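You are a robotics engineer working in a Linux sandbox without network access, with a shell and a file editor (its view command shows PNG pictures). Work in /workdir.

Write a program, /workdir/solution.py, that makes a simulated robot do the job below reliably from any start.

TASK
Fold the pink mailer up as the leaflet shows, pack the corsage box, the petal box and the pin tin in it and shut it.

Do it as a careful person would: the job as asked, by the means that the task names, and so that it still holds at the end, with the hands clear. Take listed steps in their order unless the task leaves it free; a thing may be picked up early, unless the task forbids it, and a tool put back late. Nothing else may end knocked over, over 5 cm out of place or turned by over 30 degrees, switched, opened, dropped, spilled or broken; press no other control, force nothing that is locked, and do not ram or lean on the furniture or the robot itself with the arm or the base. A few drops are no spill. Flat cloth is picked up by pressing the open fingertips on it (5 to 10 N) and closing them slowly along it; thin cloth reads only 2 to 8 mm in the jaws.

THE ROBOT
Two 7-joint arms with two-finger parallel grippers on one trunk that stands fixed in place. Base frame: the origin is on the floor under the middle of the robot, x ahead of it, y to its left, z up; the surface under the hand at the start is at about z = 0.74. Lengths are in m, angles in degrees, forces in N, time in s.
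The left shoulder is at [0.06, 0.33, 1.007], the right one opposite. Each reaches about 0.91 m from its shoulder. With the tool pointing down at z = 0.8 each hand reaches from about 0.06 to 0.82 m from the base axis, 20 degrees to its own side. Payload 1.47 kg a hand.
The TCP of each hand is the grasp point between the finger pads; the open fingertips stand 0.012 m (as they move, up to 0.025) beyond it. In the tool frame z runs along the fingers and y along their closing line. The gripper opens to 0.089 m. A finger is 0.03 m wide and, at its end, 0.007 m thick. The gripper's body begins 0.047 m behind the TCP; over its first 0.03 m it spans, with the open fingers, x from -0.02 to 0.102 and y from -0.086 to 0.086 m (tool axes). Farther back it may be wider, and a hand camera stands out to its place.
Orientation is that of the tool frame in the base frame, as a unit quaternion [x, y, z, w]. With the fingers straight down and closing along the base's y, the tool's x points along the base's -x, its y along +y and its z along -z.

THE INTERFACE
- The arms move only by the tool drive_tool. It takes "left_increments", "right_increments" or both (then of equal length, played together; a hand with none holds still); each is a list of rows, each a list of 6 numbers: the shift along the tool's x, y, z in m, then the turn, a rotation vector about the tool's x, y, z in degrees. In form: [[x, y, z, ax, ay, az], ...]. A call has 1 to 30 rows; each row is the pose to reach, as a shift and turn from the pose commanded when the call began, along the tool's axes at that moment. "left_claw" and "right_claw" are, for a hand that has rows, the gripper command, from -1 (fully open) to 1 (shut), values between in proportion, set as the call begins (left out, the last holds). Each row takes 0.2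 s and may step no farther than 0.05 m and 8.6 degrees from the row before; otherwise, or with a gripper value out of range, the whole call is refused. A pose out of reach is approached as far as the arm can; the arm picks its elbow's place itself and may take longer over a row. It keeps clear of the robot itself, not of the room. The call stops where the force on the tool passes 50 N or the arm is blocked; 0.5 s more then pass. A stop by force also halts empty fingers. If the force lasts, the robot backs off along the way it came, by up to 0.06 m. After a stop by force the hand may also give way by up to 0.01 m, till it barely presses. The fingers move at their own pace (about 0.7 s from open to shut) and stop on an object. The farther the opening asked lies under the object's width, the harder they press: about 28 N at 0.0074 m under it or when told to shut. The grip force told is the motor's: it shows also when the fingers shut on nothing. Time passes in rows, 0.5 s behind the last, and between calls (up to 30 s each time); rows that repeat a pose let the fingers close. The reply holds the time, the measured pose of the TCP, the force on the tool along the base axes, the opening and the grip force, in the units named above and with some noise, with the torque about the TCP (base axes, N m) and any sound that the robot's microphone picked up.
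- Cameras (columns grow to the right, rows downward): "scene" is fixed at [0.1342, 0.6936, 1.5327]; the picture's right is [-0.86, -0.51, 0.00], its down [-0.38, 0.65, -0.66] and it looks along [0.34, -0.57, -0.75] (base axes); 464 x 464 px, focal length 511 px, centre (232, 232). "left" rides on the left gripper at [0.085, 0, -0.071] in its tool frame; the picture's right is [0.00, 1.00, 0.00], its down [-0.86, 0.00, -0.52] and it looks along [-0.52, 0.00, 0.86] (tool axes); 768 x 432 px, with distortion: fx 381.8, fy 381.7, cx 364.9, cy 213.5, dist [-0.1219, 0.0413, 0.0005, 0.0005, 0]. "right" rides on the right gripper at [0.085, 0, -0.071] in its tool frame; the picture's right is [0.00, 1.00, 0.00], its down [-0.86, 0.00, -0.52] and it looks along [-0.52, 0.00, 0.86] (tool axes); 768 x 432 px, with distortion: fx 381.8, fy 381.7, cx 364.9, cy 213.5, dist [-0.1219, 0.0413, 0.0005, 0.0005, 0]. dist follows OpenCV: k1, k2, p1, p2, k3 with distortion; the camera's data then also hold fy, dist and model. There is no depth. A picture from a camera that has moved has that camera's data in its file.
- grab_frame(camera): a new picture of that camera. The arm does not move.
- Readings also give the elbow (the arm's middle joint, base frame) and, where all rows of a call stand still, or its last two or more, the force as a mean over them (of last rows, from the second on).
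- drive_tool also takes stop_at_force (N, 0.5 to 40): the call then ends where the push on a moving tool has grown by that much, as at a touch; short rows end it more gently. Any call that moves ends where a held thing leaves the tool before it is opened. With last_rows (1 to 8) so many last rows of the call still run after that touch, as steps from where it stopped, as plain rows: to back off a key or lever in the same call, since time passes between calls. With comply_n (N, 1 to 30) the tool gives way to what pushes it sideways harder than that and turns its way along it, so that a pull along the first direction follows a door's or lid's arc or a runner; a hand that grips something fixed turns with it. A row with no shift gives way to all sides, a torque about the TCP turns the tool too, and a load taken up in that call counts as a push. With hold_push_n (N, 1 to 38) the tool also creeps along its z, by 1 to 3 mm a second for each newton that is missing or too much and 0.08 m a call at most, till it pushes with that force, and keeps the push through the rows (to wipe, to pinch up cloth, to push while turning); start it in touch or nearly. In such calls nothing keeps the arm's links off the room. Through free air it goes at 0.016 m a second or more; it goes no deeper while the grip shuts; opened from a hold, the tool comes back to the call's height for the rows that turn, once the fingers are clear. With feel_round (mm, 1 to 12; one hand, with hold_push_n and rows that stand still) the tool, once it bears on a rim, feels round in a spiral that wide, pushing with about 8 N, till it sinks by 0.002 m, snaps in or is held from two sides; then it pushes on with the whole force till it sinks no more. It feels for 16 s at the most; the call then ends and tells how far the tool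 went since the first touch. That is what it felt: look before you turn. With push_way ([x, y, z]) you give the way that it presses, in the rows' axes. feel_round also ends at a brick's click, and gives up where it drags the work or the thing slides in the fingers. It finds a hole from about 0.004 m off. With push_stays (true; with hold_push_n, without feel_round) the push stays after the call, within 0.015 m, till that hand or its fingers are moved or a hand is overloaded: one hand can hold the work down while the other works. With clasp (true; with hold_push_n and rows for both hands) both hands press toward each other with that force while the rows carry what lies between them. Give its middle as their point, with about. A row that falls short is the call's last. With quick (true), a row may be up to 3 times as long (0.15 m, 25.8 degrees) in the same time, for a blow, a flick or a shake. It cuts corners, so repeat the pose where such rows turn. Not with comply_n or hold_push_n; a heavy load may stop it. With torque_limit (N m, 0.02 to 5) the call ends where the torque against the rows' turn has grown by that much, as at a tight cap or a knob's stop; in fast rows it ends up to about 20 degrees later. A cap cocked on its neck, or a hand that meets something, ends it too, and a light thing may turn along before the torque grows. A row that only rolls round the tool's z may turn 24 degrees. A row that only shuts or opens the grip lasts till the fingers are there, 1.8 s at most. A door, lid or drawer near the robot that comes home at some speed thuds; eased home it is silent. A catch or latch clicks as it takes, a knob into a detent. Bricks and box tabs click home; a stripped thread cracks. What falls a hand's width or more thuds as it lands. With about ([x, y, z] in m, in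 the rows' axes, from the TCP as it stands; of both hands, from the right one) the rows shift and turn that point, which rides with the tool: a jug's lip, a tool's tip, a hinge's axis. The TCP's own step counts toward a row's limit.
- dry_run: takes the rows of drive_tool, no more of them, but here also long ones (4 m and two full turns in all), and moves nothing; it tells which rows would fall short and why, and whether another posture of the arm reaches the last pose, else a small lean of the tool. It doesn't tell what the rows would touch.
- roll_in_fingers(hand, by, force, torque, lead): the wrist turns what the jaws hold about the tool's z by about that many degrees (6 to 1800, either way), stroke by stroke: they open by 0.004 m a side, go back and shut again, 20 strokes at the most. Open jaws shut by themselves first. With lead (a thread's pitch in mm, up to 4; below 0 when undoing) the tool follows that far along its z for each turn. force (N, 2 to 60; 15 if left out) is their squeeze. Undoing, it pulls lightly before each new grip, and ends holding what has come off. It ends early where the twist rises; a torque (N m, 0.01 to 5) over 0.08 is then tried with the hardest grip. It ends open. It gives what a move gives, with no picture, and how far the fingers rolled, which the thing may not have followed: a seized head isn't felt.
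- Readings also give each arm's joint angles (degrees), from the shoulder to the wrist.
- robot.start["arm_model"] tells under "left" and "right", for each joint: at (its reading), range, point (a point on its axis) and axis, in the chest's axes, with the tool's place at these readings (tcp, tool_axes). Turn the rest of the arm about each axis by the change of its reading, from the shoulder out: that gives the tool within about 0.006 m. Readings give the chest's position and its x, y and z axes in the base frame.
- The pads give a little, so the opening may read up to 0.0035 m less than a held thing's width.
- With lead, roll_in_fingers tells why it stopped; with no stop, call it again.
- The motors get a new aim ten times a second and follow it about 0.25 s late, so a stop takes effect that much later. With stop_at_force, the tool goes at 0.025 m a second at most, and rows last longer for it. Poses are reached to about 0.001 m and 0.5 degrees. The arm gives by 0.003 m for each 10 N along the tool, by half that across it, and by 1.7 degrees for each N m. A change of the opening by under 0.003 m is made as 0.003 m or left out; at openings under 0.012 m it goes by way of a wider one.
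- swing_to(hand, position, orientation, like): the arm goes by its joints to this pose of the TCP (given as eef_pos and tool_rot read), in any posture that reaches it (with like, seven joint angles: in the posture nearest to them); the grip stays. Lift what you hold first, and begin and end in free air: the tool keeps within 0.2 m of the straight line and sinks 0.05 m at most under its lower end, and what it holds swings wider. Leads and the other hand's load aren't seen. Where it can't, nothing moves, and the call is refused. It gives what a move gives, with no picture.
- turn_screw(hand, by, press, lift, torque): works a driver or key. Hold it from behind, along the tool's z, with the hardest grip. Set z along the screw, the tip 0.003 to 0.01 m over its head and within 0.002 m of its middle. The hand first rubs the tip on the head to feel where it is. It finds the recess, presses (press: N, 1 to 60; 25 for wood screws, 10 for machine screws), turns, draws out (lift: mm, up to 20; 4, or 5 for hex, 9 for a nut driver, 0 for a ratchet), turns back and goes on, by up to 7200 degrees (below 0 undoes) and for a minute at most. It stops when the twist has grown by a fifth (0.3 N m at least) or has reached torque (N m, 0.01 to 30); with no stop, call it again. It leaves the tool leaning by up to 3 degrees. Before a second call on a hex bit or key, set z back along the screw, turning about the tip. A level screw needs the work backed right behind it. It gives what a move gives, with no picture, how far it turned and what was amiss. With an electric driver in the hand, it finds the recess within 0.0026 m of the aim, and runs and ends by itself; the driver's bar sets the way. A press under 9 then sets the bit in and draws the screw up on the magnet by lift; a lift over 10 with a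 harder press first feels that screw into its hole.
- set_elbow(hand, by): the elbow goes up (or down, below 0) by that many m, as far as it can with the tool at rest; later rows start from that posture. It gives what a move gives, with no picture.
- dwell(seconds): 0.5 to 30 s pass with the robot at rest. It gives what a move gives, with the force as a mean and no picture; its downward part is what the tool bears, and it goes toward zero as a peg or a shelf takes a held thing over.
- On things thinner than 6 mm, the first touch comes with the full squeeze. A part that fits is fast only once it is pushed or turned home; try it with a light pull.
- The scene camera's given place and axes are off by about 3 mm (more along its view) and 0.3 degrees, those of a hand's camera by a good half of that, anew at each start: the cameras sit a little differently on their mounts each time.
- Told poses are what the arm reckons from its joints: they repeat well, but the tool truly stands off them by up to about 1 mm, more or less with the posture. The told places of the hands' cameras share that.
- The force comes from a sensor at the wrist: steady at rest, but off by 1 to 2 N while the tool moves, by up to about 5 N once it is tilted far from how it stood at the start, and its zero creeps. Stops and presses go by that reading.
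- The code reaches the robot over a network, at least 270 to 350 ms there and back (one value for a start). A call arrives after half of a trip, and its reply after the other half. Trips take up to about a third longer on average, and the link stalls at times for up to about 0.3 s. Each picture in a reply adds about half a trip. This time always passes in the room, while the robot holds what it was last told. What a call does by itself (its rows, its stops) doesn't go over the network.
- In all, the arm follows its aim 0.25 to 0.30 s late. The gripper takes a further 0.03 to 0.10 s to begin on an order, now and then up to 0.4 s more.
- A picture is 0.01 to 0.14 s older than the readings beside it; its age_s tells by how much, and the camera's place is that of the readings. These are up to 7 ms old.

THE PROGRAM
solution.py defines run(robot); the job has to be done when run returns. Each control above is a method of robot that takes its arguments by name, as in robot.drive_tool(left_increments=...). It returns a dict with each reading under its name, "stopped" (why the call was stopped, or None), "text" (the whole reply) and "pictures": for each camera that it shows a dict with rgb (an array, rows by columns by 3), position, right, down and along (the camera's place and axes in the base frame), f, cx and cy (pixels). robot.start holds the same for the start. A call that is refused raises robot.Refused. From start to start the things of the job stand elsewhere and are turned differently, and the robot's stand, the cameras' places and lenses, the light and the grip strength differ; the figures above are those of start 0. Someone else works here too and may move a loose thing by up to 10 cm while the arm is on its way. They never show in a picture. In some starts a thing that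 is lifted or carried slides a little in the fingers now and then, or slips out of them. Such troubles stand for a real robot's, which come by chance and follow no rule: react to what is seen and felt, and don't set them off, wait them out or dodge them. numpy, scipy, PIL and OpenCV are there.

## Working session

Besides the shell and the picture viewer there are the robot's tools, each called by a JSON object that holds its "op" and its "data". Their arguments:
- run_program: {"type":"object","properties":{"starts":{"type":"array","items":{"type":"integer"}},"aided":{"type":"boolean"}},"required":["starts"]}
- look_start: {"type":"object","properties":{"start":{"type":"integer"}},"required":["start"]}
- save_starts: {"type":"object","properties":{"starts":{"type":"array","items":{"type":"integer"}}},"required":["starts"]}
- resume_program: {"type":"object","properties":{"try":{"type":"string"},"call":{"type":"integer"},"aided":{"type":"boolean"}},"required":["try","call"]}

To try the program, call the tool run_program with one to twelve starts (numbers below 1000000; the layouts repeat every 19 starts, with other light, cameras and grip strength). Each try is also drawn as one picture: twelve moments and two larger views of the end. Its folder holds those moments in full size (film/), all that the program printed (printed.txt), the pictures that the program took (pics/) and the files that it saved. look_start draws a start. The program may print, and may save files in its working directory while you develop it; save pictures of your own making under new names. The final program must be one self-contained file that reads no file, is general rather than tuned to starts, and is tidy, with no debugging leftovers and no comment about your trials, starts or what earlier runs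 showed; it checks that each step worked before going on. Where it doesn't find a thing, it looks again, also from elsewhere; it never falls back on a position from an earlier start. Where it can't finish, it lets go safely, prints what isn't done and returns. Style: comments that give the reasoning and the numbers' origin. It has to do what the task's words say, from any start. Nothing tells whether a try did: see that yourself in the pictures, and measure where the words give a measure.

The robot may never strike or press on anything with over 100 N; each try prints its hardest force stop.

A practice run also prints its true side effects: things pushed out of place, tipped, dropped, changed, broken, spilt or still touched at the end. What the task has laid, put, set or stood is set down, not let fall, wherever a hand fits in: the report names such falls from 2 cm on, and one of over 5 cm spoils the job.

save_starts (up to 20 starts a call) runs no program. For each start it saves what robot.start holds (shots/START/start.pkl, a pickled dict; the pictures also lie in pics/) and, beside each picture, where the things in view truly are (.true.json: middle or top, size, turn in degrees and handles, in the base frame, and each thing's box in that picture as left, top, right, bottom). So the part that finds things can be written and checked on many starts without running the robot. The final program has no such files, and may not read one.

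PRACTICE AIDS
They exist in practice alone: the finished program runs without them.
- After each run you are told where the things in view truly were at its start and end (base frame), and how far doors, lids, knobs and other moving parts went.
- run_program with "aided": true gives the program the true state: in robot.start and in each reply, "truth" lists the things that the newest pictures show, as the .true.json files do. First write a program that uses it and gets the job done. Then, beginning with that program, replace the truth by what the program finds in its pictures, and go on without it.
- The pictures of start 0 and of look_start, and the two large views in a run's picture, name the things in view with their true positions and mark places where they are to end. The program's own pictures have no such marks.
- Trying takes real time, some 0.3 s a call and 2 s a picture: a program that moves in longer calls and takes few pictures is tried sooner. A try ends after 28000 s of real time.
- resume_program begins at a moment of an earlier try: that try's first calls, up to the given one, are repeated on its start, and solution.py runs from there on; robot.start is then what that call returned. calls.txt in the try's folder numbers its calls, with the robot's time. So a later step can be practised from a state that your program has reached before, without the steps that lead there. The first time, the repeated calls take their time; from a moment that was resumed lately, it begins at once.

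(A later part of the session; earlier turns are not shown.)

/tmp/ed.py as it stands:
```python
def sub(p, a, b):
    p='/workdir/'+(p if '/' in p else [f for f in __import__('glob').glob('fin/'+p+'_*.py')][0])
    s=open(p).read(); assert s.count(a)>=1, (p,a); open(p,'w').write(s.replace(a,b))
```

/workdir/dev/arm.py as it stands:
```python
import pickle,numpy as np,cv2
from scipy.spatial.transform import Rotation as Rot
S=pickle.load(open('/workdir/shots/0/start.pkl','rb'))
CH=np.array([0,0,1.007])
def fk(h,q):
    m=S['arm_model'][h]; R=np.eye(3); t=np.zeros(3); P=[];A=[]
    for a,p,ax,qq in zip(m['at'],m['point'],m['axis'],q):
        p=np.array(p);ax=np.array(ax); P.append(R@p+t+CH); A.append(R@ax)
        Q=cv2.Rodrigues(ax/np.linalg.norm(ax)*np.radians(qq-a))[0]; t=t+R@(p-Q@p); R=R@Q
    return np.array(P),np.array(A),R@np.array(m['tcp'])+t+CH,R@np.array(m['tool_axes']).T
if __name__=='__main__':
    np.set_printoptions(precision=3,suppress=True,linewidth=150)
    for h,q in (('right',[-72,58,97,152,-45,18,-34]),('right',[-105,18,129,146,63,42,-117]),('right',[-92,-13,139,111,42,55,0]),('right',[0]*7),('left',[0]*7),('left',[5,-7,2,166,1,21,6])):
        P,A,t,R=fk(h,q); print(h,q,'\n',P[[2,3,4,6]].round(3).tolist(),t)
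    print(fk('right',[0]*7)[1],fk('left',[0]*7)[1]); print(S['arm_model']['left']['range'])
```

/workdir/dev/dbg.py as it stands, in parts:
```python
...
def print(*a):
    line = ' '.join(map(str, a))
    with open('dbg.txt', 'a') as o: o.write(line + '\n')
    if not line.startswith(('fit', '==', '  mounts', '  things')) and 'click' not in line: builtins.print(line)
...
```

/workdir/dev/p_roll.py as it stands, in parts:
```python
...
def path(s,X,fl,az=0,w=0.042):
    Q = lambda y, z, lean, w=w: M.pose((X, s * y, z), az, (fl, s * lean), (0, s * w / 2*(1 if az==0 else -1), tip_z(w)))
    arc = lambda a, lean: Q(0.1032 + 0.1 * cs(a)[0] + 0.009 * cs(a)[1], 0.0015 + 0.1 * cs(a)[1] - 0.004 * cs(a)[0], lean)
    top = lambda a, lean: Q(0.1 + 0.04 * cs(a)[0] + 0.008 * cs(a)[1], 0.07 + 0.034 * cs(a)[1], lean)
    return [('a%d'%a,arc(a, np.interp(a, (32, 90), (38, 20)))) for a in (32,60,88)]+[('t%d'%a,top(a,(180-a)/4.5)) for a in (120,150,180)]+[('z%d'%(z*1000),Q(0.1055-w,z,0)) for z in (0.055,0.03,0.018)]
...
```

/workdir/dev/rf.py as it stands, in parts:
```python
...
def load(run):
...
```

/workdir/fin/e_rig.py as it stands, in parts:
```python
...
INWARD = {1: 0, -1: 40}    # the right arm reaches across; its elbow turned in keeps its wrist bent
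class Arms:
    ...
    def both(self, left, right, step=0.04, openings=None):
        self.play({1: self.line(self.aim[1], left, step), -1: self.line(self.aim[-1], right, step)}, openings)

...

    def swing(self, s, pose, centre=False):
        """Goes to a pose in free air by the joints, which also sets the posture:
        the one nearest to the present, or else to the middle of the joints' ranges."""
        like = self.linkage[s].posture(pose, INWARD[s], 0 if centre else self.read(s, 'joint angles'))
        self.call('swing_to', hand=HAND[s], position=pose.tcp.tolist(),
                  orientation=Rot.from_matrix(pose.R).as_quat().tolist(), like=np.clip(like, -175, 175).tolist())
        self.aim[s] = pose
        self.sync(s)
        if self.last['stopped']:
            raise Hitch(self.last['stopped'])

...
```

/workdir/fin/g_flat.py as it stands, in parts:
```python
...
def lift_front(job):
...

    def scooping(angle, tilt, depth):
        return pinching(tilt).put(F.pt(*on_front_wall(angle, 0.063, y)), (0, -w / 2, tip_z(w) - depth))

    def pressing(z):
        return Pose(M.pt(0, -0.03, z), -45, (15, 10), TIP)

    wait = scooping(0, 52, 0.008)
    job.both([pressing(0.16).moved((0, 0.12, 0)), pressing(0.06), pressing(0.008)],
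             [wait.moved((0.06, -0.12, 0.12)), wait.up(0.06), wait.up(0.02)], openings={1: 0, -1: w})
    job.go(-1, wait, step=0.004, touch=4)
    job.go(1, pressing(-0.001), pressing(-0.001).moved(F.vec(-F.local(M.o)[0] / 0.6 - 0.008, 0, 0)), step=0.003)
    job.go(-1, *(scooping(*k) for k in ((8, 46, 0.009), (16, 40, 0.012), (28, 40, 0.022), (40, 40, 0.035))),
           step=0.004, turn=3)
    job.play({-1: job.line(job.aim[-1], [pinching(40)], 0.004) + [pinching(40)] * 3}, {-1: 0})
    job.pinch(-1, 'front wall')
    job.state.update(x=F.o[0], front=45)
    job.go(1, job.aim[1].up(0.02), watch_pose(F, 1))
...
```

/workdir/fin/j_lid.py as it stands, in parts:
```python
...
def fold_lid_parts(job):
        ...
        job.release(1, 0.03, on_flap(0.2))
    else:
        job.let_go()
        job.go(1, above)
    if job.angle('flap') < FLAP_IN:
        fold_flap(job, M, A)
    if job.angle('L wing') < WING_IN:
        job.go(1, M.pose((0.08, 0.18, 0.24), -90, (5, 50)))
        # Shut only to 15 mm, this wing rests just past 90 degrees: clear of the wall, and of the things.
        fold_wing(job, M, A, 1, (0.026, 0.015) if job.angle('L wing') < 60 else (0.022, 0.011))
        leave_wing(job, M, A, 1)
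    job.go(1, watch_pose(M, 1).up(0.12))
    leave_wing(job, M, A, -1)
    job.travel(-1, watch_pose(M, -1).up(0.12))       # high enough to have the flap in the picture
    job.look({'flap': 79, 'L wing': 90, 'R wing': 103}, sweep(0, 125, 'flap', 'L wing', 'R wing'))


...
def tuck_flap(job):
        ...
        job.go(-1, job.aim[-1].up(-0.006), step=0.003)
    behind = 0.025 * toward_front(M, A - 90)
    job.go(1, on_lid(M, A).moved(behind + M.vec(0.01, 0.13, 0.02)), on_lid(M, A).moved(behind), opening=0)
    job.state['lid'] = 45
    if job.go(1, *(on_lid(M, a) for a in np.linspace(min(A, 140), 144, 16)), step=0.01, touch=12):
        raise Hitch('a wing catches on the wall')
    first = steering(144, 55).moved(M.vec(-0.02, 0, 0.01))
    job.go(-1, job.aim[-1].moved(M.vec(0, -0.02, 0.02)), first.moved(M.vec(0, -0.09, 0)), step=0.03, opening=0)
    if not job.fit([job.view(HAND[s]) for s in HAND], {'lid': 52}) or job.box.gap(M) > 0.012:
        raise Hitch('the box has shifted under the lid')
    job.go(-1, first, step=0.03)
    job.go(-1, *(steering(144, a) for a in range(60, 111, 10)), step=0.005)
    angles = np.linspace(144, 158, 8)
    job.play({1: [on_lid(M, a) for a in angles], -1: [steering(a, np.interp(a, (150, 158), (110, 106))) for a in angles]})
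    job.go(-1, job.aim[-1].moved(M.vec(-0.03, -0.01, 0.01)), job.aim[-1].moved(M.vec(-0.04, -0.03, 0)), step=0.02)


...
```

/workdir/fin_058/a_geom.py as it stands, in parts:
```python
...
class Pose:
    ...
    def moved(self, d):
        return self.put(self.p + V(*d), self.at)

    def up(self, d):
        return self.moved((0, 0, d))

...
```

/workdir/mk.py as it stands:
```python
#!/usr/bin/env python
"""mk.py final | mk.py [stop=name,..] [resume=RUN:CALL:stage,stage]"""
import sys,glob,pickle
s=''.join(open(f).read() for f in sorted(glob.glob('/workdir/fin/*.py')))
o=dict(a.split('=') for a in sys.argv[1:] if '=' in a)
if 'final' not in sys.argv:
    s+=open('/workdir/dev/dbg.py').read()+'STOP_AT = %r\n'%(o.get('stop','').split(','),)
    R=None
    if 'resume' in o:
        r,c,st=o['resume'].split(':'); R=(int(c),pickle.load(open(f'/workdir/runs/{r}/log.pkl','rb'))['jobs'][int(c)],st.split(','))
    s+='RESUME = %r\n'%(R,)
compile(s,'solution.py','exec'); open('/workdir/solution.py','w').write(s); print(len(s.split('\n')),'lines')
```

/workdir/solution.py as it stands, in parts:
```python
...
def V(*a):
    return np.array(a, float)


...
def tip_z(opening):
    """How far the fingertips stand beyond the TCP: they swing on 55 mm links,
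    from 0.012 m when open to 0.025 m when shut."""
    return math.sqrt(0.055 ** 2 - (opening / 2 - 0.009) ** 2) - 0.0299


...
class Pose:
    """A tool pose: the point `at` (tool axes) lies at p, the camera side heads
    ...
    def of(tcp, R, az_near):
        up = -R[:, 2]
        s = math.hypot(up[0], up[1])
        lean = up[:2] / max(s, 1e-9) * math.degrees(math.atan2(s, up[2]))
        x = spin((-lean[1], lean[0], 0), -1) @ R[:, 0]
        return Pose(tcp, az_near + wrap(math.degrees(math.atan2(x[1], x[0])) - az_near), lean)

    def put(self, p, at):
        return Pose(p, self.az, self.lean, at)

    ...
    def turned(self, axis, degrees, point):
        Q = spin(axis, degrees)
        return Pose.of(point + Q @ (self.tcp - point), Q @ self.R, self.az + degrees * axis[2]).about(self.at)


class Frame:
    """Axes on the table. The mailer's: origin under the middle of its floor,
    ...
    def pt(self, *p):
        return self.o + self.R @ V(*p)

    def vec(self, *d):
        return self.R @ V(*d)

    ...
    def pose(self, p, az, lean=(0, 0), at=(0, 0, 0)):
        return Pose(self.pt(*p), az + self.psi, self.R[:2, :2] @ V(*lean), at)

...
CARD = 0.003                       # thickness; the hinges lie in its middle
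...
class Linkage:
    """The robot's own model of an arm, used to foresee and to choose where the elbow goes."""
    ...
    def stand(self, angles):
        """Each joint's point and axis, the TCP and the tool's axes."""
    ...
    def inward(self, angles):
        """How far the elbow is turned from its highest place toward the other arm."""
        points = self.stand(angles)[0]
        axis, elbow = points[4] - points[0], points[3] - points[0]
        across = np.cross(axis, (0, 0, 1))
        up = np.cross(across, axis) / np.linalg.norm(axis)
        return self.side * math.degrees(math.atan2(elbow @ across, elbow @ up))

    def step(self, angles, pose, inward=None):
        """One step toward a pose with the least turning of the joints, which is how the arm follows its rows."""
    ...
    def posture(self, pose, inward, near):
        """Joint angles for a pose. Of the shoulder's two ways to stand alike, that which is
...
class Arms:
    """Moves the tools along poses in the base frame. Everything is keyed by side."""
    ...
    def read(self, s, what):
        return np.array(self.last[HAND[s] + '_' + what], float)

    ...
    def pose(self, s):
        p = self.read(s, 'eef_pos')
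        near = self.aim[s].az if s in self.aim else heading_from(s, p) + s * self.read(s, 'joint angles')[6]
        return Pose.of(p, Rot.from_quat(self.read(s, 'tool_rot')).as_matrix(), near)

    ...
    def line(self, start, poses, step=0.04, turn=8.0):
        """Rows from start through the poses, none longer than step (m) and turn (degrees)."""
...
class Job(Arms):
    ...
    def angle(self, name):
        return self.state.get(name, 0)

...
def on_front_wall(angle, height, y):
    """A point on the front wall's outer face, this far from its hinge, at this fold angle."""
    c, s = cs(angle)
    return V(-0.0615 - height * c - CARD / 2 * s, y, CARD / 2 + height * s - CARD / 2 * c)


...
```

```bash
cd /workdir && python mk.py resume=059_start6:279:close_box; for r in runs/058_* runs/059_* runs/056_*; do echo $r $(grep "lift_front" $r/trace.txt | grep -v SET_ELB | grep -A2 -m1 -E "r \[-1[45][0-9], -[0-9]+, 2[0-9]\]" | sed -n '1p;3p' | sed -E 's/.*\| q \[[^]]*\] //'); done; grep -m3 -E "^ *4[3-6] " runs/059_start4/calls.txt; python - <<'E'
import pickle,numpy as np
L=pickle.load(open('/workdir/runs/059_start4/log.pkl','rb'))
for n,name,kw,r in L['calls']:
    if n in (44,46): print(n, np.round(r['right_eef_pos'],3), np.round(r['right_elbow'],3), r['right_tool_rot']); 
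    if n==46: print(r['text'][:900])
E
```

```text
1890 lines
runs/058_start13 [109, 24, -29, 132, -80, 23, 64] ey-167 [114, 26, -31, 131, -84, 34, 66] ey-166
runs/058_start17 [-66, -29, 138, 131, -82, 14, 64] ey-154 [-61, -31, 135, 130, -87, 23, 67] ey-153
runs/058_start3 [-70, -28, 142, 131, -84, 16, 64] ey-155 [-65, -30, 140, 129, -88, 26, 67] ey-153
runs/058_start6 [-62, -37, 134, 126, -66, 10, 52] ey-131 [-54, -42, 126, 124, -71, 15, 58] ey-128
runs/059_start1 [-68, -25, 148, 133, -78, 22, 63] ey-168 [-64, -26, 147, 131, -83, 33, 66] ey-166
runs/059_start2 [-68, -24, 149, 133, -79, 23, 64] ey-169 [-64, -26, 147, 132, -84, 34, 67] ey-168
runs/059_start4 [-65, -46, 135, 132, 30, -10, -40] ey-101 [-55, -54, 129, 133, 35, -12, -36] ey-97
runs/059_start5 [-68, -28, 139, 132, -83, 14, 64] ey-155 [-62, -30, 137, 130, -89, 24, 68] ey-154
runs/059_start6 [-62, -37, 134, 126, -64, 10, 50] ey-132 [-54, -42, 127, 124, -70, 16, 57] ey-128
runs/059_start8 [-64, -27, 143, 132, -74, 20, 60] ey-162 [-59, -29, 140, 130, -80, 30, 64] ey-160
runs/056_start7 [98, 22, -17, 133, -83, 28, 65] ey-172 [101, 23, -17, 131, -87, 40, 66] ey-169
runs/056_start8 [-63, -27, 143, 132, -75, 20, 61] ey-164 [-60, -28, 142, 130, -81, 30, 65] ey-162
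43 77.7 s drive_tool
44 79.8 s drive_tool
45 85.4 s drive_tool
44 [0.349 0.136 0.762] [-0.008 -0.101  1.185] [0.633, 0.693, 0.315, 0.141]
46 [0.346 0.136 0.771] [-0.056 -0.097  1.152] [0.61, 0.681, 0.359, 0.189]
time: 87.9
left_eef_pos: [0.4529, 0.1748, 0.7682]
left_tool_rot: [0.913, -0.377, -0.078, 0.132]
left_force: [1.0, 0.1, 3.1]
left_torque: [0.0, -0.05, 0.02]
left_opening: 0.0
left_finger_force: 19.7
left_joint angles: [6.2, 18.8, 9.8, 128.9, 15.5, 44.4, -41.4]
left_elbow: [0.2021, 0.306, 1.268]
right_eef_pos: [0.3464, 0.1361, 0.7711]
right_tool_rot: [0.61, 0.681, 0.359, 0.189]
right_force: [-1.6, -0.5, -0.7]
right_torque: [0.0, 0.1, 0.02]
right_opening: 0.0305
right_finger_force: 1.1
right_joint angles: [-54.6, -54.2, 129.0, 133.1, 34.7, -11.7, -36.3]
right_elbow: [-0.056, -0.0971, 1.152]
right joints allow a turn about the tool's z of: [150.0, -340.0]
chest position: [0.0001, -0.0001, 1.0073]
chest axes: [[1.0, 0.0, 0.0], [0.0, 1.0, 0.0], [0.0, 0.0, 1.0]]
stops so far: 1
stopped in row 6 (right hand): the arm was blocked (hand on something outside); the commanded pose is now the measured
```

{"op": "resume_program", "data": {"try": "059_start6", "call": 279, "aided": true}}

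```text
start 6: the program ran to its end; ended at 723 s after 58 calls; force stops 0; side effects: none; picture: runs/061_start6/film.png
truly, at the start (base frame, m): pink mailer middle [0.49, 0.278, 0.741], turned -69.0 degrees; corsage box middle [0.573, -0.177, 0.756], turned -133.0 degrees; pink mailer inside top [0.494, 0.28, 0.743], turned -69.0 degrees; petal box middle [0.511, -0.119, 0.755], turned -133.0 degrees; pin tin middle [0.449, -0.061, 0.754], turned -133.0 degrees; order board middle [0.511, -0.119, 0.743], turned -133.0 degrees; pink mailer front wall middle [0.404, 0.245, 0.741], turned to 0.0 degrees (shut 90.0, open 0.0); pink mailer left front ear middle [0.359, 0.365, 0.741], turned to -0.0 degrees (shut 90.0, open 0.0); pink mailer right front ear middle [0.45, 0.127, 0.741], turned to -0.0 degrees (shut 90.0, open 0.0); pink mailer right inner wall middle [0.563, 0.087, 0.741], turned to 0.0 degrees (shut 90.0, open 0.0); pink mailer left outer wall middle [0.443, 0.404, 0.741], turned to 0.0 degrees (shut 90.0, open 0.0); pink mailer right outer wall middle [0.538, 0.152, 0.741], turned to 0.0 degrees (shut 90.0, open 0.0); pink mailer right wall top middle [0.551, 0.119, 0.741], turned to 0.0 degrees (shut 90.0, open 0.0); pink mailer left wall top middle [0.43, 0.437, 0.741], turned to 0.0 degrees (shut 90.0, open 0.0); pink mailer back wall middle [0.578, 0.311, 0.741], turned to -0.0 degrees (shut 90.0, open 0.0); pink mailer left inner wall middle [0.418, 0.469, 0.741], turned to 0.0 degrees (shut 90.0, open 0.0)
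truly, at the end (base frame, m): pink mailer middle [0.438, 0.212, 0.741], turned -85.0 degrees; pink mailer left wall top middle [0.429, 0.311, 0.804], turned to 93.4 degrees (shut 90.0, open 0.0); pink mailer left outer wall middle [0.429, 0.315, 0.773], turned to 89.6 degrees (shut 90.0, open 0.0); pink mailer left lid wing middle [0.431, 0.304, 0.779], turned to 89.0 degrees (shut 90.0, open 0.0); pink mailer left inner wall middle [0.43, 0.308, 0.773], turned to 86.0 degrees (shut 90.0, open 0.0); pink mailer lid middle [0.439, 0.212, 0.802], turned to 91.5 degrees (shut 90.0, open 0.0); pink mailer right wall top middle [0.447, 0.112, 0.805], turned to 89.3 degrees (shut 90.0, open 0.0); pink mailer back wall middle [0.499, 0.217, 0.773], turned to 90.7 degrees (shut 90.0, open 0.0); pink mailer right outer wall middle [0.448, 0.108, 0.773], turned to 89.6 degrees (shut 90.0, open 0.0); pink mailer tuck flap middle [0.38, 0.206, 0.772], turned to 88.1 degrees (shut 90.0, open 0.0); pink mailer front wall middle [0.377, 0.206, 0.773], turned to 89.7 degrees (shut 90.0, open 0.0); pink mailer right inner wall middle [0.447, 0.116, 0.774], turned to 90.1 degrees (shut 90.0, open 0.0); pink mailer right lid wing middle [0.447, 0.125, 0.779], turned to 103.2 degrees (shut 90.0, open 0.0); order board middle [0.511, -0.119, 0.743], turned -133.0 degrees
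truly, parts that move: pink mailer front wall turns from 90 (shut) to 0 (open) degrees: 0 at the start, 0 to 89.7 on the way, 89.7 at the end; pink mailer left front ear turns from 90 (shut) to 0 (open) degrees: -0 at the start, -0 to 89.5 on the way, 89.5 at the end; pink mailer right front ear turns from 90 (shut) to 0 (open) degrees: -0 at the start, -0 to 90 on the way, 89.5 at the end; pink mailer right inner wall turns from 90 (shut) to 0 (open) degrees: 0 at the start, 0 to 90.1 on the way, 90.1 at the end; pink mailer left outer wall turns from 90 (shut) to 0 (open) degrees: 0 at the start, 0 to 89.6 on the way, 89.6 at the end; pink mailer right outer wall turns from 90 (shut) to 0 (open) degrees: 0 at the start, 0 to 90.4 on the way, 89.6 at the end; pink mailer right wall top turns from 90 (shut) to 0 (open) degrees: 0 at the start, 0 to 89.3 on the way, 89.3 at the end; pink mailer left wall top turns from 90 (shut) to 0 (open) degrees: 0 at the start, 0 to 93.5 on the way, 93.4 at the end
done
```

```bash
cd /workdir && cat runs/061_start6/dbg.txt | cut -c1-200; awk '/^#/{n=substr($1,2)+0} n>=316' runs/061_start6/trace.txt | sed -E 's/\| q .*//; s/front=.*(LW=[0-9]+)/\1/' | cut -c1-170; ls runs/061_start6/pics | tail -8
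```

```text
== fold_lid_parts #279 t=0
fit #284 q=0.95 n=302 err -1.2 -0.3 0.6 LT 90/94 LI 90/86
fit #317 q=0.95 n=592 err -0.4 0.5 -0.2 flap 120/78 LT 90/94 LI 90/86 LW 89/88 RW 101/104
== shut_lid #317 t=664
== tuck_flap #317 t=664
fit #325 q=0.74 n=223 err -0.5 -0.8 -0.0 flap 120/78 LT 90/93 LI 90/86
fit #337 q=0.87 n=433 err 0.2 -2.7 0.3 lid 89/92 flap 85/88 LT 90/93 LI 90/86
done
#318 t=671 tuck_flap:1688 | l [-17, 234, 330] F[0, -1, 0] w69.6 | r [-38, -113, 95] F[1, 1, 0] w0.0 | LW=88 RW=104 RT=89 LT=94 RO=90 LO=90 RFE=90 LFE=90 RI=90 LI=86 RBE=9
#319 t=674 tuck_flap:1689 | l [-17, 234, 330] F[0, 0, 0] w69.6 | r [-38, -112, 84] F[0, 0, 0] w0.0 | LW=88 RW=104 RT=89 LT=94 RO=90 LO=90 RFE=90 LFE=90 RI=90 LI=86 RBE=90
#320 t=676 tuck_flap:1690 | l [-17, 234, 330] F[0, -1, 0] w69.6 | r [-38, -111, 83] F[-3, -2, 12] w0.0 | LW=88 RW=104 RT=89 LT=94 RO=90 LO=90 RFE=90 LFE=90 RI=90 LI=86 RB
#321 t=680 tuck_flap:1692 | l [132, 48, 158] F[0, 0, 0] w0.0 | r [-38, -112, 83] F[-2, -1, 11] w0.0 | LW=88 RW=104 RT=89 LT=94 RO=90 LO=90 RFE=90 LFE=90 RI=90 LI=86 RBE=9
#322 t=687 tuck_flap:1694 | l [-3, 9, 149] F[2, 0, 0] w0.0 | r [-38, -112, 83] F[-2, -1, 11] w0.0 | LW=88 RW=103 RT=89 LT=94 RO=90 LO=90 RFE=90 LFE=90 RI=90 LI=86 RBE=90 
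#323 t=691 tuck_flap:1697 | l [0, 9, 149] F[1, -1, 1] w0.0 | r [-102, -136, 159] F[0, 1, 0] w0.0 | LW=88 RW=103 RT=89 LT=93 RO=90 LO=90 RFE=90 LFE=90 RI=90 LI=86 RBE=90 f
#326 t=694 tuck_flap:1700 | l [1, 9, 149] F[1, -1, 1] w0.0 | r [-101, -46, 157] F[0, 1, 0] w0.0 | LW=88 RW=103 RT=89 LT=93 RO=90 LO=90 RFE=90 LFE=90 RI=90 LI=86 RBE=90 fl
#327 t=698 tuck_flap:1701 | l [-1, 8, 149] F[1, 0, 0] w0.0 | r [-65, -46, 114] F[-2, 1, 1] w0.0 | LW=88 RW=103 RT=89 LT=93 RO=90 LO=90 RFE=90 LFE=90 RI=90 LI=86 RBE=90 fl
#328 t=700 tuck_flap:1703 | l [-15, 5, 130] F[2, 0, 2] w0.0 | r [-72, -44, 101] F[-2, 1, -1] w0.0 | LW=88 RW=103 RT=89 LT=93 RO=90 LO=90 RFE=90 LFE=90 RI=90 LI=86 RBE=90 
#329 t=702 tuck_flap:1704 | l [-16, 5, 130] F[1, 0, 1] w0.0 | r [-113, -72, 101] F[0, 0, 0] w0.0 | LW=88 RW=103 RT=89 LT=93 RO=90 LO=90 RFE=90 LFE=90 RI=90 LI=86 RBE=90 f
#330 t=707 shut_lid:1717 | l [-25, 4, 86] F[0, -1, 3] w0.0 | r [-111, -72, 101] F[0, 0, 0] w0.0 | LW=89 RW=103 RT=89 LT=93 RO=90 LO=90 RFE=90 LFE=90 RI=90 LI=86 RBE=90 fl
#331 t=709 shut_lid:1721 | l [-25, 4, 86] F[-3, -2, 11] w0.0 | r [-102, -60, 66] F[0, 1, 0] w0.0 | LW=89 RW=103 RT=89 LT=93 RO=90 LO=90 RFE=90 LFE=90 RI=90 LI=86 RBE=90 f
#332 t=712 shut_lid:1722 | l [-26, 3, 87] F[1, 0, 3] w0.0 | r [-82, -62, 66] F[-1, 1, 0] w0.0 | LW=89 RW=103 RT=89 LT=93 RO=90 LO=90 RFE=90 LFE=90 RI=90 LI=86 RBE=90 flap
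#333 t=714 shut_lid:1723 | l [-26, 3, 87] F[1, 0, 3] w0.0 | r [-108, -81, 86] F[0, 1, 0] w0.0 | LW=89 RW=103 RT=89 LT=93 RO=90 LO=90 RFE=90 LFE=90 RI=90 LI=86 RBE=90 flap
#334 t=718 shut_lid:1724 | l [-26, 3, 98] F[0, 0, 0] w0.0 | r [-108, -81, 86] F[0, 1, 0] w0.0 | LW=89 RW=103 RT=89 LT=93 RO=90 LO=90 RFE=90 LFE=90 RI=90 LI=86 RBE=90 flap
#335 t=722 shut_lid:1728 | l [13, 196, 123] F[0, 0, 0] w85.5 | r [-32, -243, 210] F[0, 1, -1] w0.0 | LW=89 RW=103 RT=89 LT=93 RO=90 LO=90 RFE=90 LFE=90 RI=90 LI=86 RBE=90
374_left.json
374_left.png
375_right.json
375_right.png
386_left.json
386_left.png
387_right.json
387_right.png
```

```bash
cd /workdir && python - <<'E'
exec(open('/tmp/ed.py').read())
sub('j', "(0.026, 0.015) if job.angle('L wing') < 60 else (0.022, 0.011))", "(0.026, 0.013) if job.angle('L wing') < 60 else (0.022, 0))")
sub('j', "Shut only to 15 mm", "Shut only to 13 mm")
sub('j', "{'lid': 52})", "{'lid': 52, 'flap': 79})")
E
python mk.py >/dev/null; cat > /tmp/p1.py <<'E'
import pickle, numpy as np, sys
sys.path.insert(0,'/workdir')
exec(open('/workdir/solution.py').read().split('# ======== development only')[0])
st=pickle.load(open('/workdir/shots/1/start.pkl','rb'))
K=Linkage(st['arm_model']['right'],-1)
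for run in ('059_start1','059_start4','059_start6','059_start8','058_start13'):
    L=pickle.load(open(f'/workdir/runs/{run}/log.pkl','rb'))
    tr=[l for l in open(f'/workdir/runs/{run}/trace.txt') if 'lift_front' in l and l[0]=='#']
    ns=[int(l.split()[0][1:]) for l in tr][:9]
    print(run)
    for n,name,kw,r in L['calls']:
        if n in ns:
            q=np.array(r['right_joint angles'])
            P=Pose.of(np.array(r['right_eef_pos']),Rot.from_quat(r['right_tool_rot']).as_matrix(),90)
            print('  ',n,np.round(P.tcp,2),np.round(q).astype(int),'inw %.0f'%K.inward(q), [np.round(K.posture(P,i,q)).astype(int).tolist() for i in (20,)] if n<=ns[1] else '')
E
python /tmp/p1.py
```

```text
059_start1
   34 [0.29 0.02 0.89] [-78  17 139 151 -69  32  10] inw -12 [[8, -24, 56, 157, -12, 11, -30]]
   35 [0.29 0.02 0.89] [-107   13  168  152  -61   25    5] inw -3 [[8, -24, 56, 157, -11, 11, -31]]
   36 [0.2  0.14 0.78] [-69 -21 149 134 -76  25  59] inw 11 
   37 [0.2  0.14 0.76] [-68 -25 148 133 -78  22  63] inw 13 
   38 [0.2  0.14 0.76] [-68 -25 148 133 -78  22  63] inw 13 
   39 [0.23 0.14 0.79] [-64 -26 147 131 -83  33  66] inw 14 
   40 [0.22 0.14 0.78] [-63 -28 147 131 -84  34  69] inw 15 
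   42 [0.22 0.14 0.78] [-63 -28 147 131 -84  34  69] inw 15 
   43 [0.26 0.14 0.8 ] [-92 -18 159 130  33  22 -50] inw 6 
059_start4
   43 [0.35 0.14 0.78] [-61 -43 132 133  31  -8 -41] inw 32 [[99, 31, -42, 124, -86, 7, 56]]
   44 [0.35 0.14 0.76] [-65 -46 135 132  30 -10 -40] inw 31 [[95, 34, -38, 122, -93, 7, 64]]
   45 [0.35 0.14 0.76] [-65 -46 135 132  30 -10 -40] inw 31 
   46 [0.35 0.14 0.77] [-55 -54 129 133  35 -12 -36] inw 41 
   69 [0.35 0.14 0.78] [119  44 -54 135   1  -8 -14] inw 34 
   70 [0.35 0.14 0.76] [117  46 -51 134   2 -10 -13] inw 35 
   71 [0.35 0.14 0.76] [117  46 -51 134   2 -10 -13] inw 35 
   72 [0.38 0.14 0.79] [125  59 -60 132   6 -12 -11] inw 50 
   73 [0.37 0.14 0.78] [126  61 -59 133   7 -13 -10] inw 51 
059_start6
   34 [0.25 0.17 0.78] [-62 -32 135 127 -63  13  47] inw 22 [[115, 31, -42, 127, -67, 14, 49]]
   35 [0.25 0.17 0.76] [-62 -37 134 126 -64  10  50] inw 26 [[111, 33, -38, 125, -72, 14, 55]]
   36 [0.25 0.17 0.76] [-62 -37 134 126 -64  10  50] inw 26 
   37 [0.27 0.18 0.78] [-54 -42 127 124 -70  16  57] inw 32 
   38 [0.27 0.18 0.78] [-52 -44 126 124 -70  16  59] inw 34 
   40 [0.27 0.18 0.78] [-53 -44 126 123 -70  16  59] inw 34 
   41 [0.31 0.18 0.81] [-96 -26 158 117  34  28 -53] inw 9 
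   42 [0.34 0.18 0.81] [-92 -29 151 114  39  32 -58] inw 14 
   43 [0.34 0.18 0.91] [-86 -19 142 110  28  44 -50] inw 12 
059_start8
   33 [0.2  0.14 0.78] [-62 -24 142 133 -72  22  56] inw 14 [[-52, -27, 132, 134, -65, 17, 52]]
   34 [0.2  0.14 0.76] [-64 -27 143 132 -74  20  60] inw 16 [[123, 30, -43, 132, -70, 16, 58]]
   35 [0.2  0.14 0.76] [-64 -27 143 132 -74  20  60] inw 16 
   36 [0.23 0.15 0.79] [-59 -29 140 130 -80  30  64] inw 18 
   37 [0.23 0.15 0.78] [-58 -31 140 130 -80  30  66] inw 19 
   39 [0.22 0.15 0.78] [-58 -31 140 130 -80  30  66] inw 19 
   40 [0.26 0.15 0.8 ] [-90 -20 158 128  33  23 -50] inw 7 
   41 [0.35 0.23 0.81] [-95 -37 152 100  38  38 -54] inw 16 
   42 [0.35 0.23 0.91] [-92 -29 147  97  30  49 -48] inw 16 
058_start13
   53 [0.2  0.14 0.78] [109  21 -29 134 -77  25  60] inw 10 [[129, 27, -49, 135, -67, 16, 55]]
   54 [0.2  0.14 0.76] [109  24 -29 132 -80  23  64] inw 12 [[124, 29, -44, 133, -73, 16, 61]]
   55 [0.2  0.14 0.76] [109  24 -29 132 -80  23  64] inw 12 
   56 [0.23 0.15 0.79] [114  26 -31 131 -84  34  66] inw 13 
   57 [0.22 0.14 0.78] [115  27 -31 131 -85  35  68] inw 14 
   59 [0.22 0.14 0.78] [115  27 -31 131 -85  35  68] inw 14 
   60 [0.26 0.14 0.8 ] [ 46  18  19 131   2  18 -28] inw -6 
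   61 [0.32 0.14 0.81] [ 41  21  19 124   3  23 -35] inw -7 
   62 [0.32 0.14 0.87] [ 39  14  21 122   5  32 -36] inw -5 
```

```bash
cd /workdir && python - <<'E'
exec(open('/tmp/ed.py').read())
sub('e', '''    def swing(self, s, pose, centre=False):
        """Goes to a pose in free air by the joints, which also sets the posture:
        the one nearest to the present, or else to the middle of the joints' ranges."""
        like = self.linkage[s].posture(pose, INWARD[s], 0 if centre else self.read(s, 'joint angles'))''',
'''    def swing(self, s, pose, centre=False, inward=INWARD):
        """Goes to a pose in free air by the joints, which also sets the posture:
        the one nearest to the present, or else to the middle of the joints' ranges."""
        like = self.linkage[s].posture(pose, inward[s], 0 if centre else self.read(s, 'joint angles'))''')
sub('g', '''    job.both([pressing(0.16).moved((0, 0.12, 0)), pressing(0.06), pressing(0.008)],
             [wait.moved((0.06, -0.12, 0.12)), wait.up(0.06), wait.up(0.02)], openings={1: 0, -1: w})''',
'''    job.swing(-1, wait.moved((0.04, -0.05, 0.1)), inward={-1: -5})       # here a high elbow keeps the wrist bent
    job.both([pressing(0.16).moved((0, 0.12, 0)), pressing(0.06), pressing(0.008)],
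             [wait.up(0.06), wait.up(0.02)], openings={1: 0, -1: w})''')
E
cat dev/mock.py | head -70; python mk.py stop=crease_front
```

```text
"""Kinematic stand-in with least-norm joints: mock.py START EDGE [-v]"""
import glob,pickle,numpy as np,sys,json,traceback
sys.path.insert(0,'/workdir/dev')
from arm import fk
exec(''.join(open(f).read() for f in sorted(glob.glob('/workdir/fin/*.py'))))
K=int(sys.argv[1]); EDGE=json.load(open('/workdir/dev/edges.json'))[K] or 0.21; VERB='-v' in sys.argv
def jac(h,q):
    P,A,t,R=fk(h,q); return np.r_[np.cross(A,t-P).T,A.T],t,R,P,A
def solve(h,q,tt,RR,n=3):
    for _ in range(n):
        J,t,R,P,A=jac(h,q); e=np.r_[tt-t,Rot.from_matrix(RR@R.T).as_rotvec()]; W=np.ones(7)
        for _ in range(2):
            d=W*np.degrees(J.T@np.linalg.solve((J*W)@J.T+2e-5*np.eye(6),e))
            W=np.where((d*q>0)&(np.arange(7)%2==0),np.clip((172-abs(q))/25,0.002,1)**2,1)
        q=q+d*min(1,15/(abs(d).max()+1e-9))
    return q,np.linalg.norm(e[:3])
def swivel(P):
    u=P[4]-P[0]; u/=np.linalg.norm(u); e=P[3]-P[0]; e-=u*(e@u); z=V(0,0,1)-u*u[2]
    return math.degrees(math.atan2(np.cross(z,e)@u,z@e))
def chain(h,q):
    P,A,t,R=fk(h,q); pts=[P[0],P[3],P[4],P[6],t-0.06*R[:,2]]
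    return np.concatenate([np.linspace(a,b,8) for a,b in zip(pts,pts[1:])])
class R:
    class Refused(Exception): pass
    def __init__(s,k):
        s.start=pickle.load(open(f'/workdir/shots/{k}/start.pkl','rb')); s.l=dict(s.start); s.n=s.rows=s.pics=s.extra=0
        s.q={h:V(*s.l[h+'_joint angles']) for h in ('left','right')}; s.reset()
    def reset(s): s.st={}
    def note(s,k,v,f=min): s.st[k]=f(s.st.get(k,v),v); s.call[k]=f(s.call.get(k,v),v)
    def watch(s,h,err=0):
        q=s.q[h]; P,A,t,Rm=fk(h,q); c=h[0]
        s.note(c+'.sw',abs(swivel(P)),max); s.note(c+'.j4',q[3],max); s.note(c+'.j4min',q[3]); s.note(c+'.odd',abs(q[[0,2,4]]).max(),max);s.note(c+'.j7',abs(q[6]),max); s.note(c+'.j6',q[5])
        s.note(c+'.ey',1000*abs(P[2:5,1]).max(),max); s.note(c+'.ez',1000*P[3:5,2].min()); s.note(c+'.err',1000*err,max)
        s.l[h+'_joint angles']=q.tolist(); s.l[h+'_elbow']=P[3].tolist()
    def out(s,name):
        s.n+=1
        if VERB:
            fr=[x for x in traceback.extract_stack() if x.name not in ('f','call','play','go','both','<module>','<lambda>','grip','release','out','drive_tool','swing_to','set_elbow','rows_clear_of_wall')][-1]
            print('   ',s.n,name,fr.name,fr.lineno,*[np.round(s.q[h]).astype(int).tolist() for h in s.q],show(s.call))
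        return dict(s.l,stopped=None,text='heard: click, click' if name=='d' and s.touch==28 else '')
    def drive_tool(s,stop_at_force=None,**kw):
        s.call={}; s.touch=stop_at_force; hs=[h for h in s.q if h+'_increments' in kw]; n=len(kw[hs[0]+'_increments']); assert 1<=n<=30
        st={h:(V(*s.l[h+'_eef_pos']),Rot.from_quat(s.l[h+'_tool_rot'])) for h in hs}; prev={h:np.zeros(6) for h in hs}
        for i in range(n):
            for h in hs:
                r=V(*kw[h+'_increments'][i]); p,Q=st[h]
                assert np.linalg.norm(r[:3]-prev[h][:3])<=0.05 and np.degrees((Rot.from_rotvec(prev[h][3:],degrees=True).inv()*Rot.from_rotvec(r[3:],degrees=True)).magnitude())<=8.6,(h,r,prev)
                prev[h]=r; s.l[h+'_eef_pos']=p+Q.apply(r[:3]); T=Q*Rot.from_rotvec(r[3:],degrees=True); s.l[h+'_tool_rot']=T.as_quat()
                q0=s.q[h]; s.q[h],e=solve(h,q0,s.l[h+'_eef_pos'],T.as_matrix(),4); s.watch(h,e); s.note(h[0]+'.dq',abs(s.q[h]-q0).max(),max)
            a,b=(chain(h,s.q[h]) for h in s.q); s.note('gap',1000*np.linalg.norm(a[:,None]-b,axis=2).min())
        for h in hs:
            if h+'_claw' in kw:
                w=(1-kw[h+'_claw'])/2*0.0889; names=[f.name for f in traceback.extract_stack()]
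                s.l[h+'_opening']=max(w,0.002) if 'pack' not in names and 'fold_wing' not in names or 'pinch' in names else w+0.008 if 'pack' in names else max(w,0.006)
        s.rows+=n; return s.out('d')
    def swing_to(s,hand,position,orientation,like):
        s.call={}; s.extra+=1; s.l[hand+'_eef_pos']=position; s.l[hand+'_tool_rot']=orientation
        s.q[hand],e=solve(hand,V(*like),V(*position),Rot.from_quat(orientation).as_matrix(),60); s.watch(hand,e); return s.out('SWING')
    def set_elbow(s,hand,by):
        s.call={}; s.extra+=1; q=s.q[hand]; z0=fk(hand,q)[0][3,2]
        for _ in range(200):
            J,t,Rm,P,A=jac(hand,q); n=np.linalg.svd(J)[2][-1]; g=np.r_[np.cross(A[:3],P[3]-P[:3])[:,2],np.zeros(4)]@n
            q2=solve(hand,q+1.5*n*np.sign(g*by),V(*s.l[hand+'_eef_pos']),Rot.from_quat(s.l[hand+'_tool_rot']).as_matrix())[0]; z=fk(hand,q2)[0][3,2]
            if (z-P[3,2])*by<=0 or abs(z-z0)>abs(by) or abs(q2[[0,2,4,6]]).max()>172: break
            q=q2
        s.q[hand]=q; s.watch(hand); return s.out('ELBOW')
    def dwell(s,**kw): s.call={}; return s.out('w')
    def grab_frame(s,camera): s.pics+=1; return dict(s.l)
LIM={'sw':45,'j4':160,'j4min':-45,'odd':168,'j7':165,'j6':-1,'ey':430,'ez':-900,'err':1,'dq':20,'gap':-130}
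def show(st): return ' '.join('%s=%.0f'%(k,v) for k,v in st.items() if (v>LIM[k.split('.')[-1]] if LIM[k.split('.')[-1]]>0 else v<-LIM[k.split('.')[-1]]) and not k=='l.ey')
1891 lines
```

```bash
cd /workdir && cat dev/edges.json; for k in 1 4 14; do python dev/mock.py $k -v 2>&1 | grep lift_front | cut -c1-170; echo; done
```

```text
[0.21, 0.2, 0.204, 0.262, 0.353, 0.258, 0.264, 0.202, 0.214, 0.306, 0.251, 0.26, 0.214, 0.211, 0.307, 0.252, 0.202, 0.256, 0.213]    17 d lift_front 1146 [23, 3, -1, 150, 24, 39, -43] [-40, -32, 121, 137, -55, 12, 47] 
    18 d lift_front 1148 [23, 3, -1, 150, 24, 39, -43] [-41, -37, 122, 137, -54, 8, 50] 
    19 d lift_front 1149 [24, -1, 1, 158, 27, 36, -43] [-41, -37, 122, 137, -54, 8, 50] 
    20 d lift_front 1150 [24, -1, 1, 158, 27, 36, -43] [-34, -44, 116, 134, -58, 13, 54] 
    21 d lift_front 1152 [24, -1, 1, 158, 27, 36, -43] [-34, -45, 117, 135, -58, 13, 56] 
    23 d lift_front 1155 [1, 12, -46, 119, 42, 100, -149] [-34, -45, 117, 135, -58, 13, 56] 
    24 d lift_front 1156 [1, 12, -46, 119, 42, 100, -149] [-94, -17, 162, 131, 30, 21, -47] 
    25 d lift_front 1160 [1, 12, -46, 119, 42, 100, -149] [-100, -20, 161, 125, 31, 26, -54] 
    26 d lift_front 1161 [1, 12, -46, 119, 42, 100, -149] [-95, -8, 154, 122, 18, 39, -43] 
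lift_front      12 107 

    22 d lift_front 1146 [10, 24, 5, 119, 15, 50, -41] [34, 27, 31, 126, -101, 35, 54] 
    23 d lift_front 1148 [10, 24, 5, 119, 15, 50, -41] [34, 30, 30, 125, -105, 36, 57] 
    24 d lift_front 1149 [10, 20, 6, 129, 17, 45, -42] [34, 30, 30, 125, -105, 36, 57] 
    25 d lift_front 1150 [10, 20, 6, 129, 17, 45, -42] [38, 30, 29, 124, -111, 47, 60] 
    26 d lift_front 1152 [10, 20, 6, 129, 17, 45, -42] [39, 31, 29, 125, -112, 48, 62] 
    28 d lift_front 1155 [-28, 13, -12, 113, 41, 96, -143] [39, 31, 29, 125, -112, 48, 62] 
    29 d lift_front 1156 [-28, 13, -12, 113, 41, 96, -143] [4, 42, 51, 111, -39, 34, -15] 
    30 d lift_front 1160 [-28, 13, -12, 113, 41, 96, -143] [3, 41, 52, 110, -38, 35, -16] 
    31 d lift_front 1161 [-28, 13, -12, 113, 41, 96, -143] [-4, 33, 63, 107, -28, 47, -21] 
lift_front      12 104 

    13 d lift_front 1146 [8, 18, 6, 130, 16, 46, -43] [26, 29, 45, 130, -101, 44, 56] 
    14 d lift_front 1148 [8, 18, 6, 130, 16, 46, -43] [28, 32, 44, 129, -105, 46, 59] 
    15 d lift_front 1149 [9, 13, 8, 139, 18, 42, -44] [28, 32, 44, 129, -105, 46, 59] 
    16 d lift_front 1150 [9, 13, 8, 139, 18, 42, -44] [32, 31, 41, 128, -110, 56, 61] 
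    17 d lift_front 1152 [9, 13, 8, 139, 18, 42, -44] [33, 33, 41, 129, -111, 57, 62] 
    19 d lift_front 1155 [-25, 10, -20, 117, 39, 98, -146] [33, 33, 41, 129, -111, 57, 62] 
    20 d lift_front 1156 [-25, 10, -20, 117, 39, 98, -146] [-1, 43, 59, 117, -49, 35, -4] r.sw=47
    21 d lift_front 1160 [-25, 10, -20, 117, 39, 98, -146] [-1, 43, 60, 116, -48, 36, -5] 
    22 d lift_front 1161 [-25, 10, -20, 117, 39, 98, -146] [-10, 36, 74, 113, -37, 47, -11] 
lift_front      12 104 r.sw=47
```

```bash
cd /workdir && cat > /tmp/p2.py <<'E'
import pickle, numpy as np, sys
exec(open('/workdir/solution.py').read().split('# ======== development only')[0])
st=pickle.load(open('/workdir/shots/1/start.pkl','rb'))
K=Linkage(st['arm_model']['right'],-1)
A=Arms.__new__(Arms)
for edge,Y in ((0.2,0.2),(0.21,0.26),(0.26,0.2),(0.353,0.2)):
  F=Frame(edge+0.112,Y,0); w=0.03; y=np.clip(0.14-F.o[1],-0.085,-0.06)
  def pinching(angle): return F.pose((-0.0615, y, 0.0535), 90, (0, -15)).turned(F.vec(0, 1, 0), angle - 90, F.pt(-0.0615, 0, CARD / 2))
  def scooping(angle, tilt, depth): return pinching(tilt).put(F.pt(*on_front_wall(angle, 0.063, y)), (0, -w / 2, tip_z(w) - depth))
  wait=scooping(0,52,0.008)
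  print(edge,Y)
  for off,inw in (((0.04,-0.05,0.1),-5),((0.04,-0.05,0.1),-20),((0.01,0,0.08),0),((0.01,0,0.08),-10)):
    P=wait.moved(off); q=K.posture(P,inw,V(-118,-41,142,75,25,72,-139)); out='  %s %d q%s inw %.0f'%(off,inw,np.round(q).astype(int).tolist(),K.inward(q))
    for seg in ([wait.up(0.06),wait],[scooping(40,40,0.035),pinching(40)],[pinching(a) for a in range(45,106,5)]):
      m=999;big=0
      for r in A.line(P,seg,0.01,3):
        q0=q
        for _ in range(3): q=K.step(q,r)
        m=min(m,q[5]); big=max(big,abs(q-q0).max())
      P=seg[-1]; out+=' | inw %.0f j6min %.0f dq %.0f ey %.0f'%(K.inward(q),m,big,1000*K.stand(q)[0][3][1])
    print(out)
E
python /tmp/p2.py
```

```text
0.2 0.2
  (0.04, -0.05, 0.1) -5 q[-33, 5, 110, 145, -78, 37, 47] inw -5 | inw 29 j6min 9 dq 5 ey -167 | inw 37 j6min 11 dq 2 ey -165 | inw -8 j6min 7 dq 7 ey -213
  (0.04, -0.05, 0.1) -20 q[-16, 20, 96, 144, -86, 50, 49] inw -20 | inw -33 j6min 49 dq 6 ey -194 | inw -31 j6min 65 dq 2 ey -176 | inw -57 j6min 39 dq 3 ey -321
  (0.01, 0, 0.08) 0 q[83, 8, 0, 136, -73, 36, 49] inw -0 | inw 0 j6min 34 dq 2 ey -175 | inw 1 j6min 37 dq 3 ey -165 | inw -19 j6min 12 dq 7 ey -242
  (0.01, 0, 0.08) -10 q[35, 13, 50, 135, -80, 44, 52] inw -10 | inw -20 j6min 45 dq 2 ey -186 | inw -20 j6min 54 dq 3 ey -171 | inw -42 j6min 25 dq 4 ey -296
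0.21 0.26
  (0.04, -0.05, 0.1) -5 q[28, 7, 49, 138, -77, 37, 45] inw -5 | inw -22 j6min 39 dq 2 ey -170 | inw -22 j6min 56 dq 3 ey -156 | inw -46 j6min 30 dq 4 ey -274
  (0.04, -0.05, 0.1) -20 q[1, 20, 80, 137, -86, 50, 48] inw -20 | inw -35 j6min 52 dq 4 ey -178 | inw -33 j6min 66 dq 2 ey -161 | inw -59 j6min 43 dq 3 ey -292
  (0.01, 0, 0.08) 0 q[82, 14, 0, 129, -71, 36, 46] inw -0 | inw 1 j6min 34 dq 2 ey -157 | inw 1 j6min 36 dq 3 ey -147 | inw -22 j6min 16 dq 6 ey -226
  (0.01, 0, 0.08) -10 q[48, 17, 36, 128, -78, 44, 49] inw -10 | inw -15 j6min 45 dq 2 ey -166 | inw -15 j6min 50 dq 3 ey -153 | inw -39 j6min 25 dq 4 ey -260
0.26 0.2
  (0.04, -0.05, 0.1) -5 q[-8, 5, 75, 142, -84, 31, 44] inw -5 | inw -31 j6min 35 dq 5 ey -213 | inw -29 j6min 59 dq 2 ey -195 | inw -56 j6min 37 dq 3 ey -321
  (0.04, -0.05, 0.1) -20 q[-18, 20, 88, 142, -91, 44, 45] inw -20 | inw -34 j6min 45 dq 5 ey -218 | inw -32 j6min 62 dq 2 ey -198 | inw -60 j6min 41 dq 3 ey -326
  (0.01, 0, 0.08) 0 q[73, 10, 0, 134, -78, 30, 47] inw -0 | inw 0 j6min 30 dq 2 ey -174 | inw 1 j6min 33 dq 3 ey -164 | inw -23 j6min 12 dq 7 ey -251
  (0.01, 0, 0.08) -10 q[31, 14, 45, 134, -84, 39, 48] inw -10 | inw -18 j6min 40 dq 2 ey -197 | inw -18 j6min 49 dq 3 ey -183 | inw -43 j6min 24 dq 5 ey -298
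0.353 0.2
  (0.04, -0.05, 0.1) -5 q[24, 10, 30, 133, -89, 23, 38] inw -5 | inw -15 j6min 24 dq 2 ey -202 | inw -14 j6min 39 dq 3 ey -190 | inw -43 j6min 22 dq 5 ey -285
  (0.04, -0.05, 0.1) -20 q[-11, 21, 69, 134, -96, 36, 37] inw -20 | inw -34 j6min 38 dq 2 ey -242 | inw -32 j6min 54 dq 2 ey -224 | inw -60 j6min 39 dq 4 ey -313
  (0.01, 0, 0.08) 0 q[61, 15, 0, 127, -83, 23, 41] inw -0 | inw 0 j6min 23 dq 2 ey -171 | inw 1 j6min 27 dq 3 ey -161 | inw -30 j6min 12 dq 7 ey -256
  (0.01, 0, 0.08) -10 q[30, 18, 33, 127, -89, 32, 42] inw -10 | inw -15 j6min 32 dq 2 ey -203 | inw -15 j6min 39 dq 3 ey -191 | inw -43 j6min 23 dq 5 ey -286
```

```bash
cd /workdir && python - <<'E'
exec(open('/tmp/ed.py').read())
sub('g', '''    job.swing(-1, wait.moved((0.04, -0.05, 0.1)), inward={-1: -5})       # here a high elbow keeps the wrist bent
    job.both([pressing(0.16).moved((0, 0.12, 0)), pressing(0.06), pressing(0.008)],
             [wait.up(0.06), wait.up(0.02)], openings={1: 0, -1: w})''',
'''    job.both([pressing(0.16).moved((0, 0.12, 0))], [wait.moved((0.06, -0.12, 0.12)), wait.up(0.08)], openings={1: 0, -1: w})
    if job.read(-1, 'joint angles')[5] < 20:      # a straight wrist can't follow the fold; a higher elbow bends it
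        job.swing(-1, wait.up(0.08), inward={-1: -3})
    job.both([pressing(0.06), pressing(0.008)], [wait.up(0.02)])''')
E
python mk.py; for k in 1 4 14; do python dev/mock.py $k 2>&1 | grep lift_front | cut -c1-170; done
```

```text
1892 lines
lift_front      13 107 r.sw=49 r.j4=163 r.dq=29
lift_front      13 104 r.j6=-8
lift_front      13 104 r.j6=-5
```

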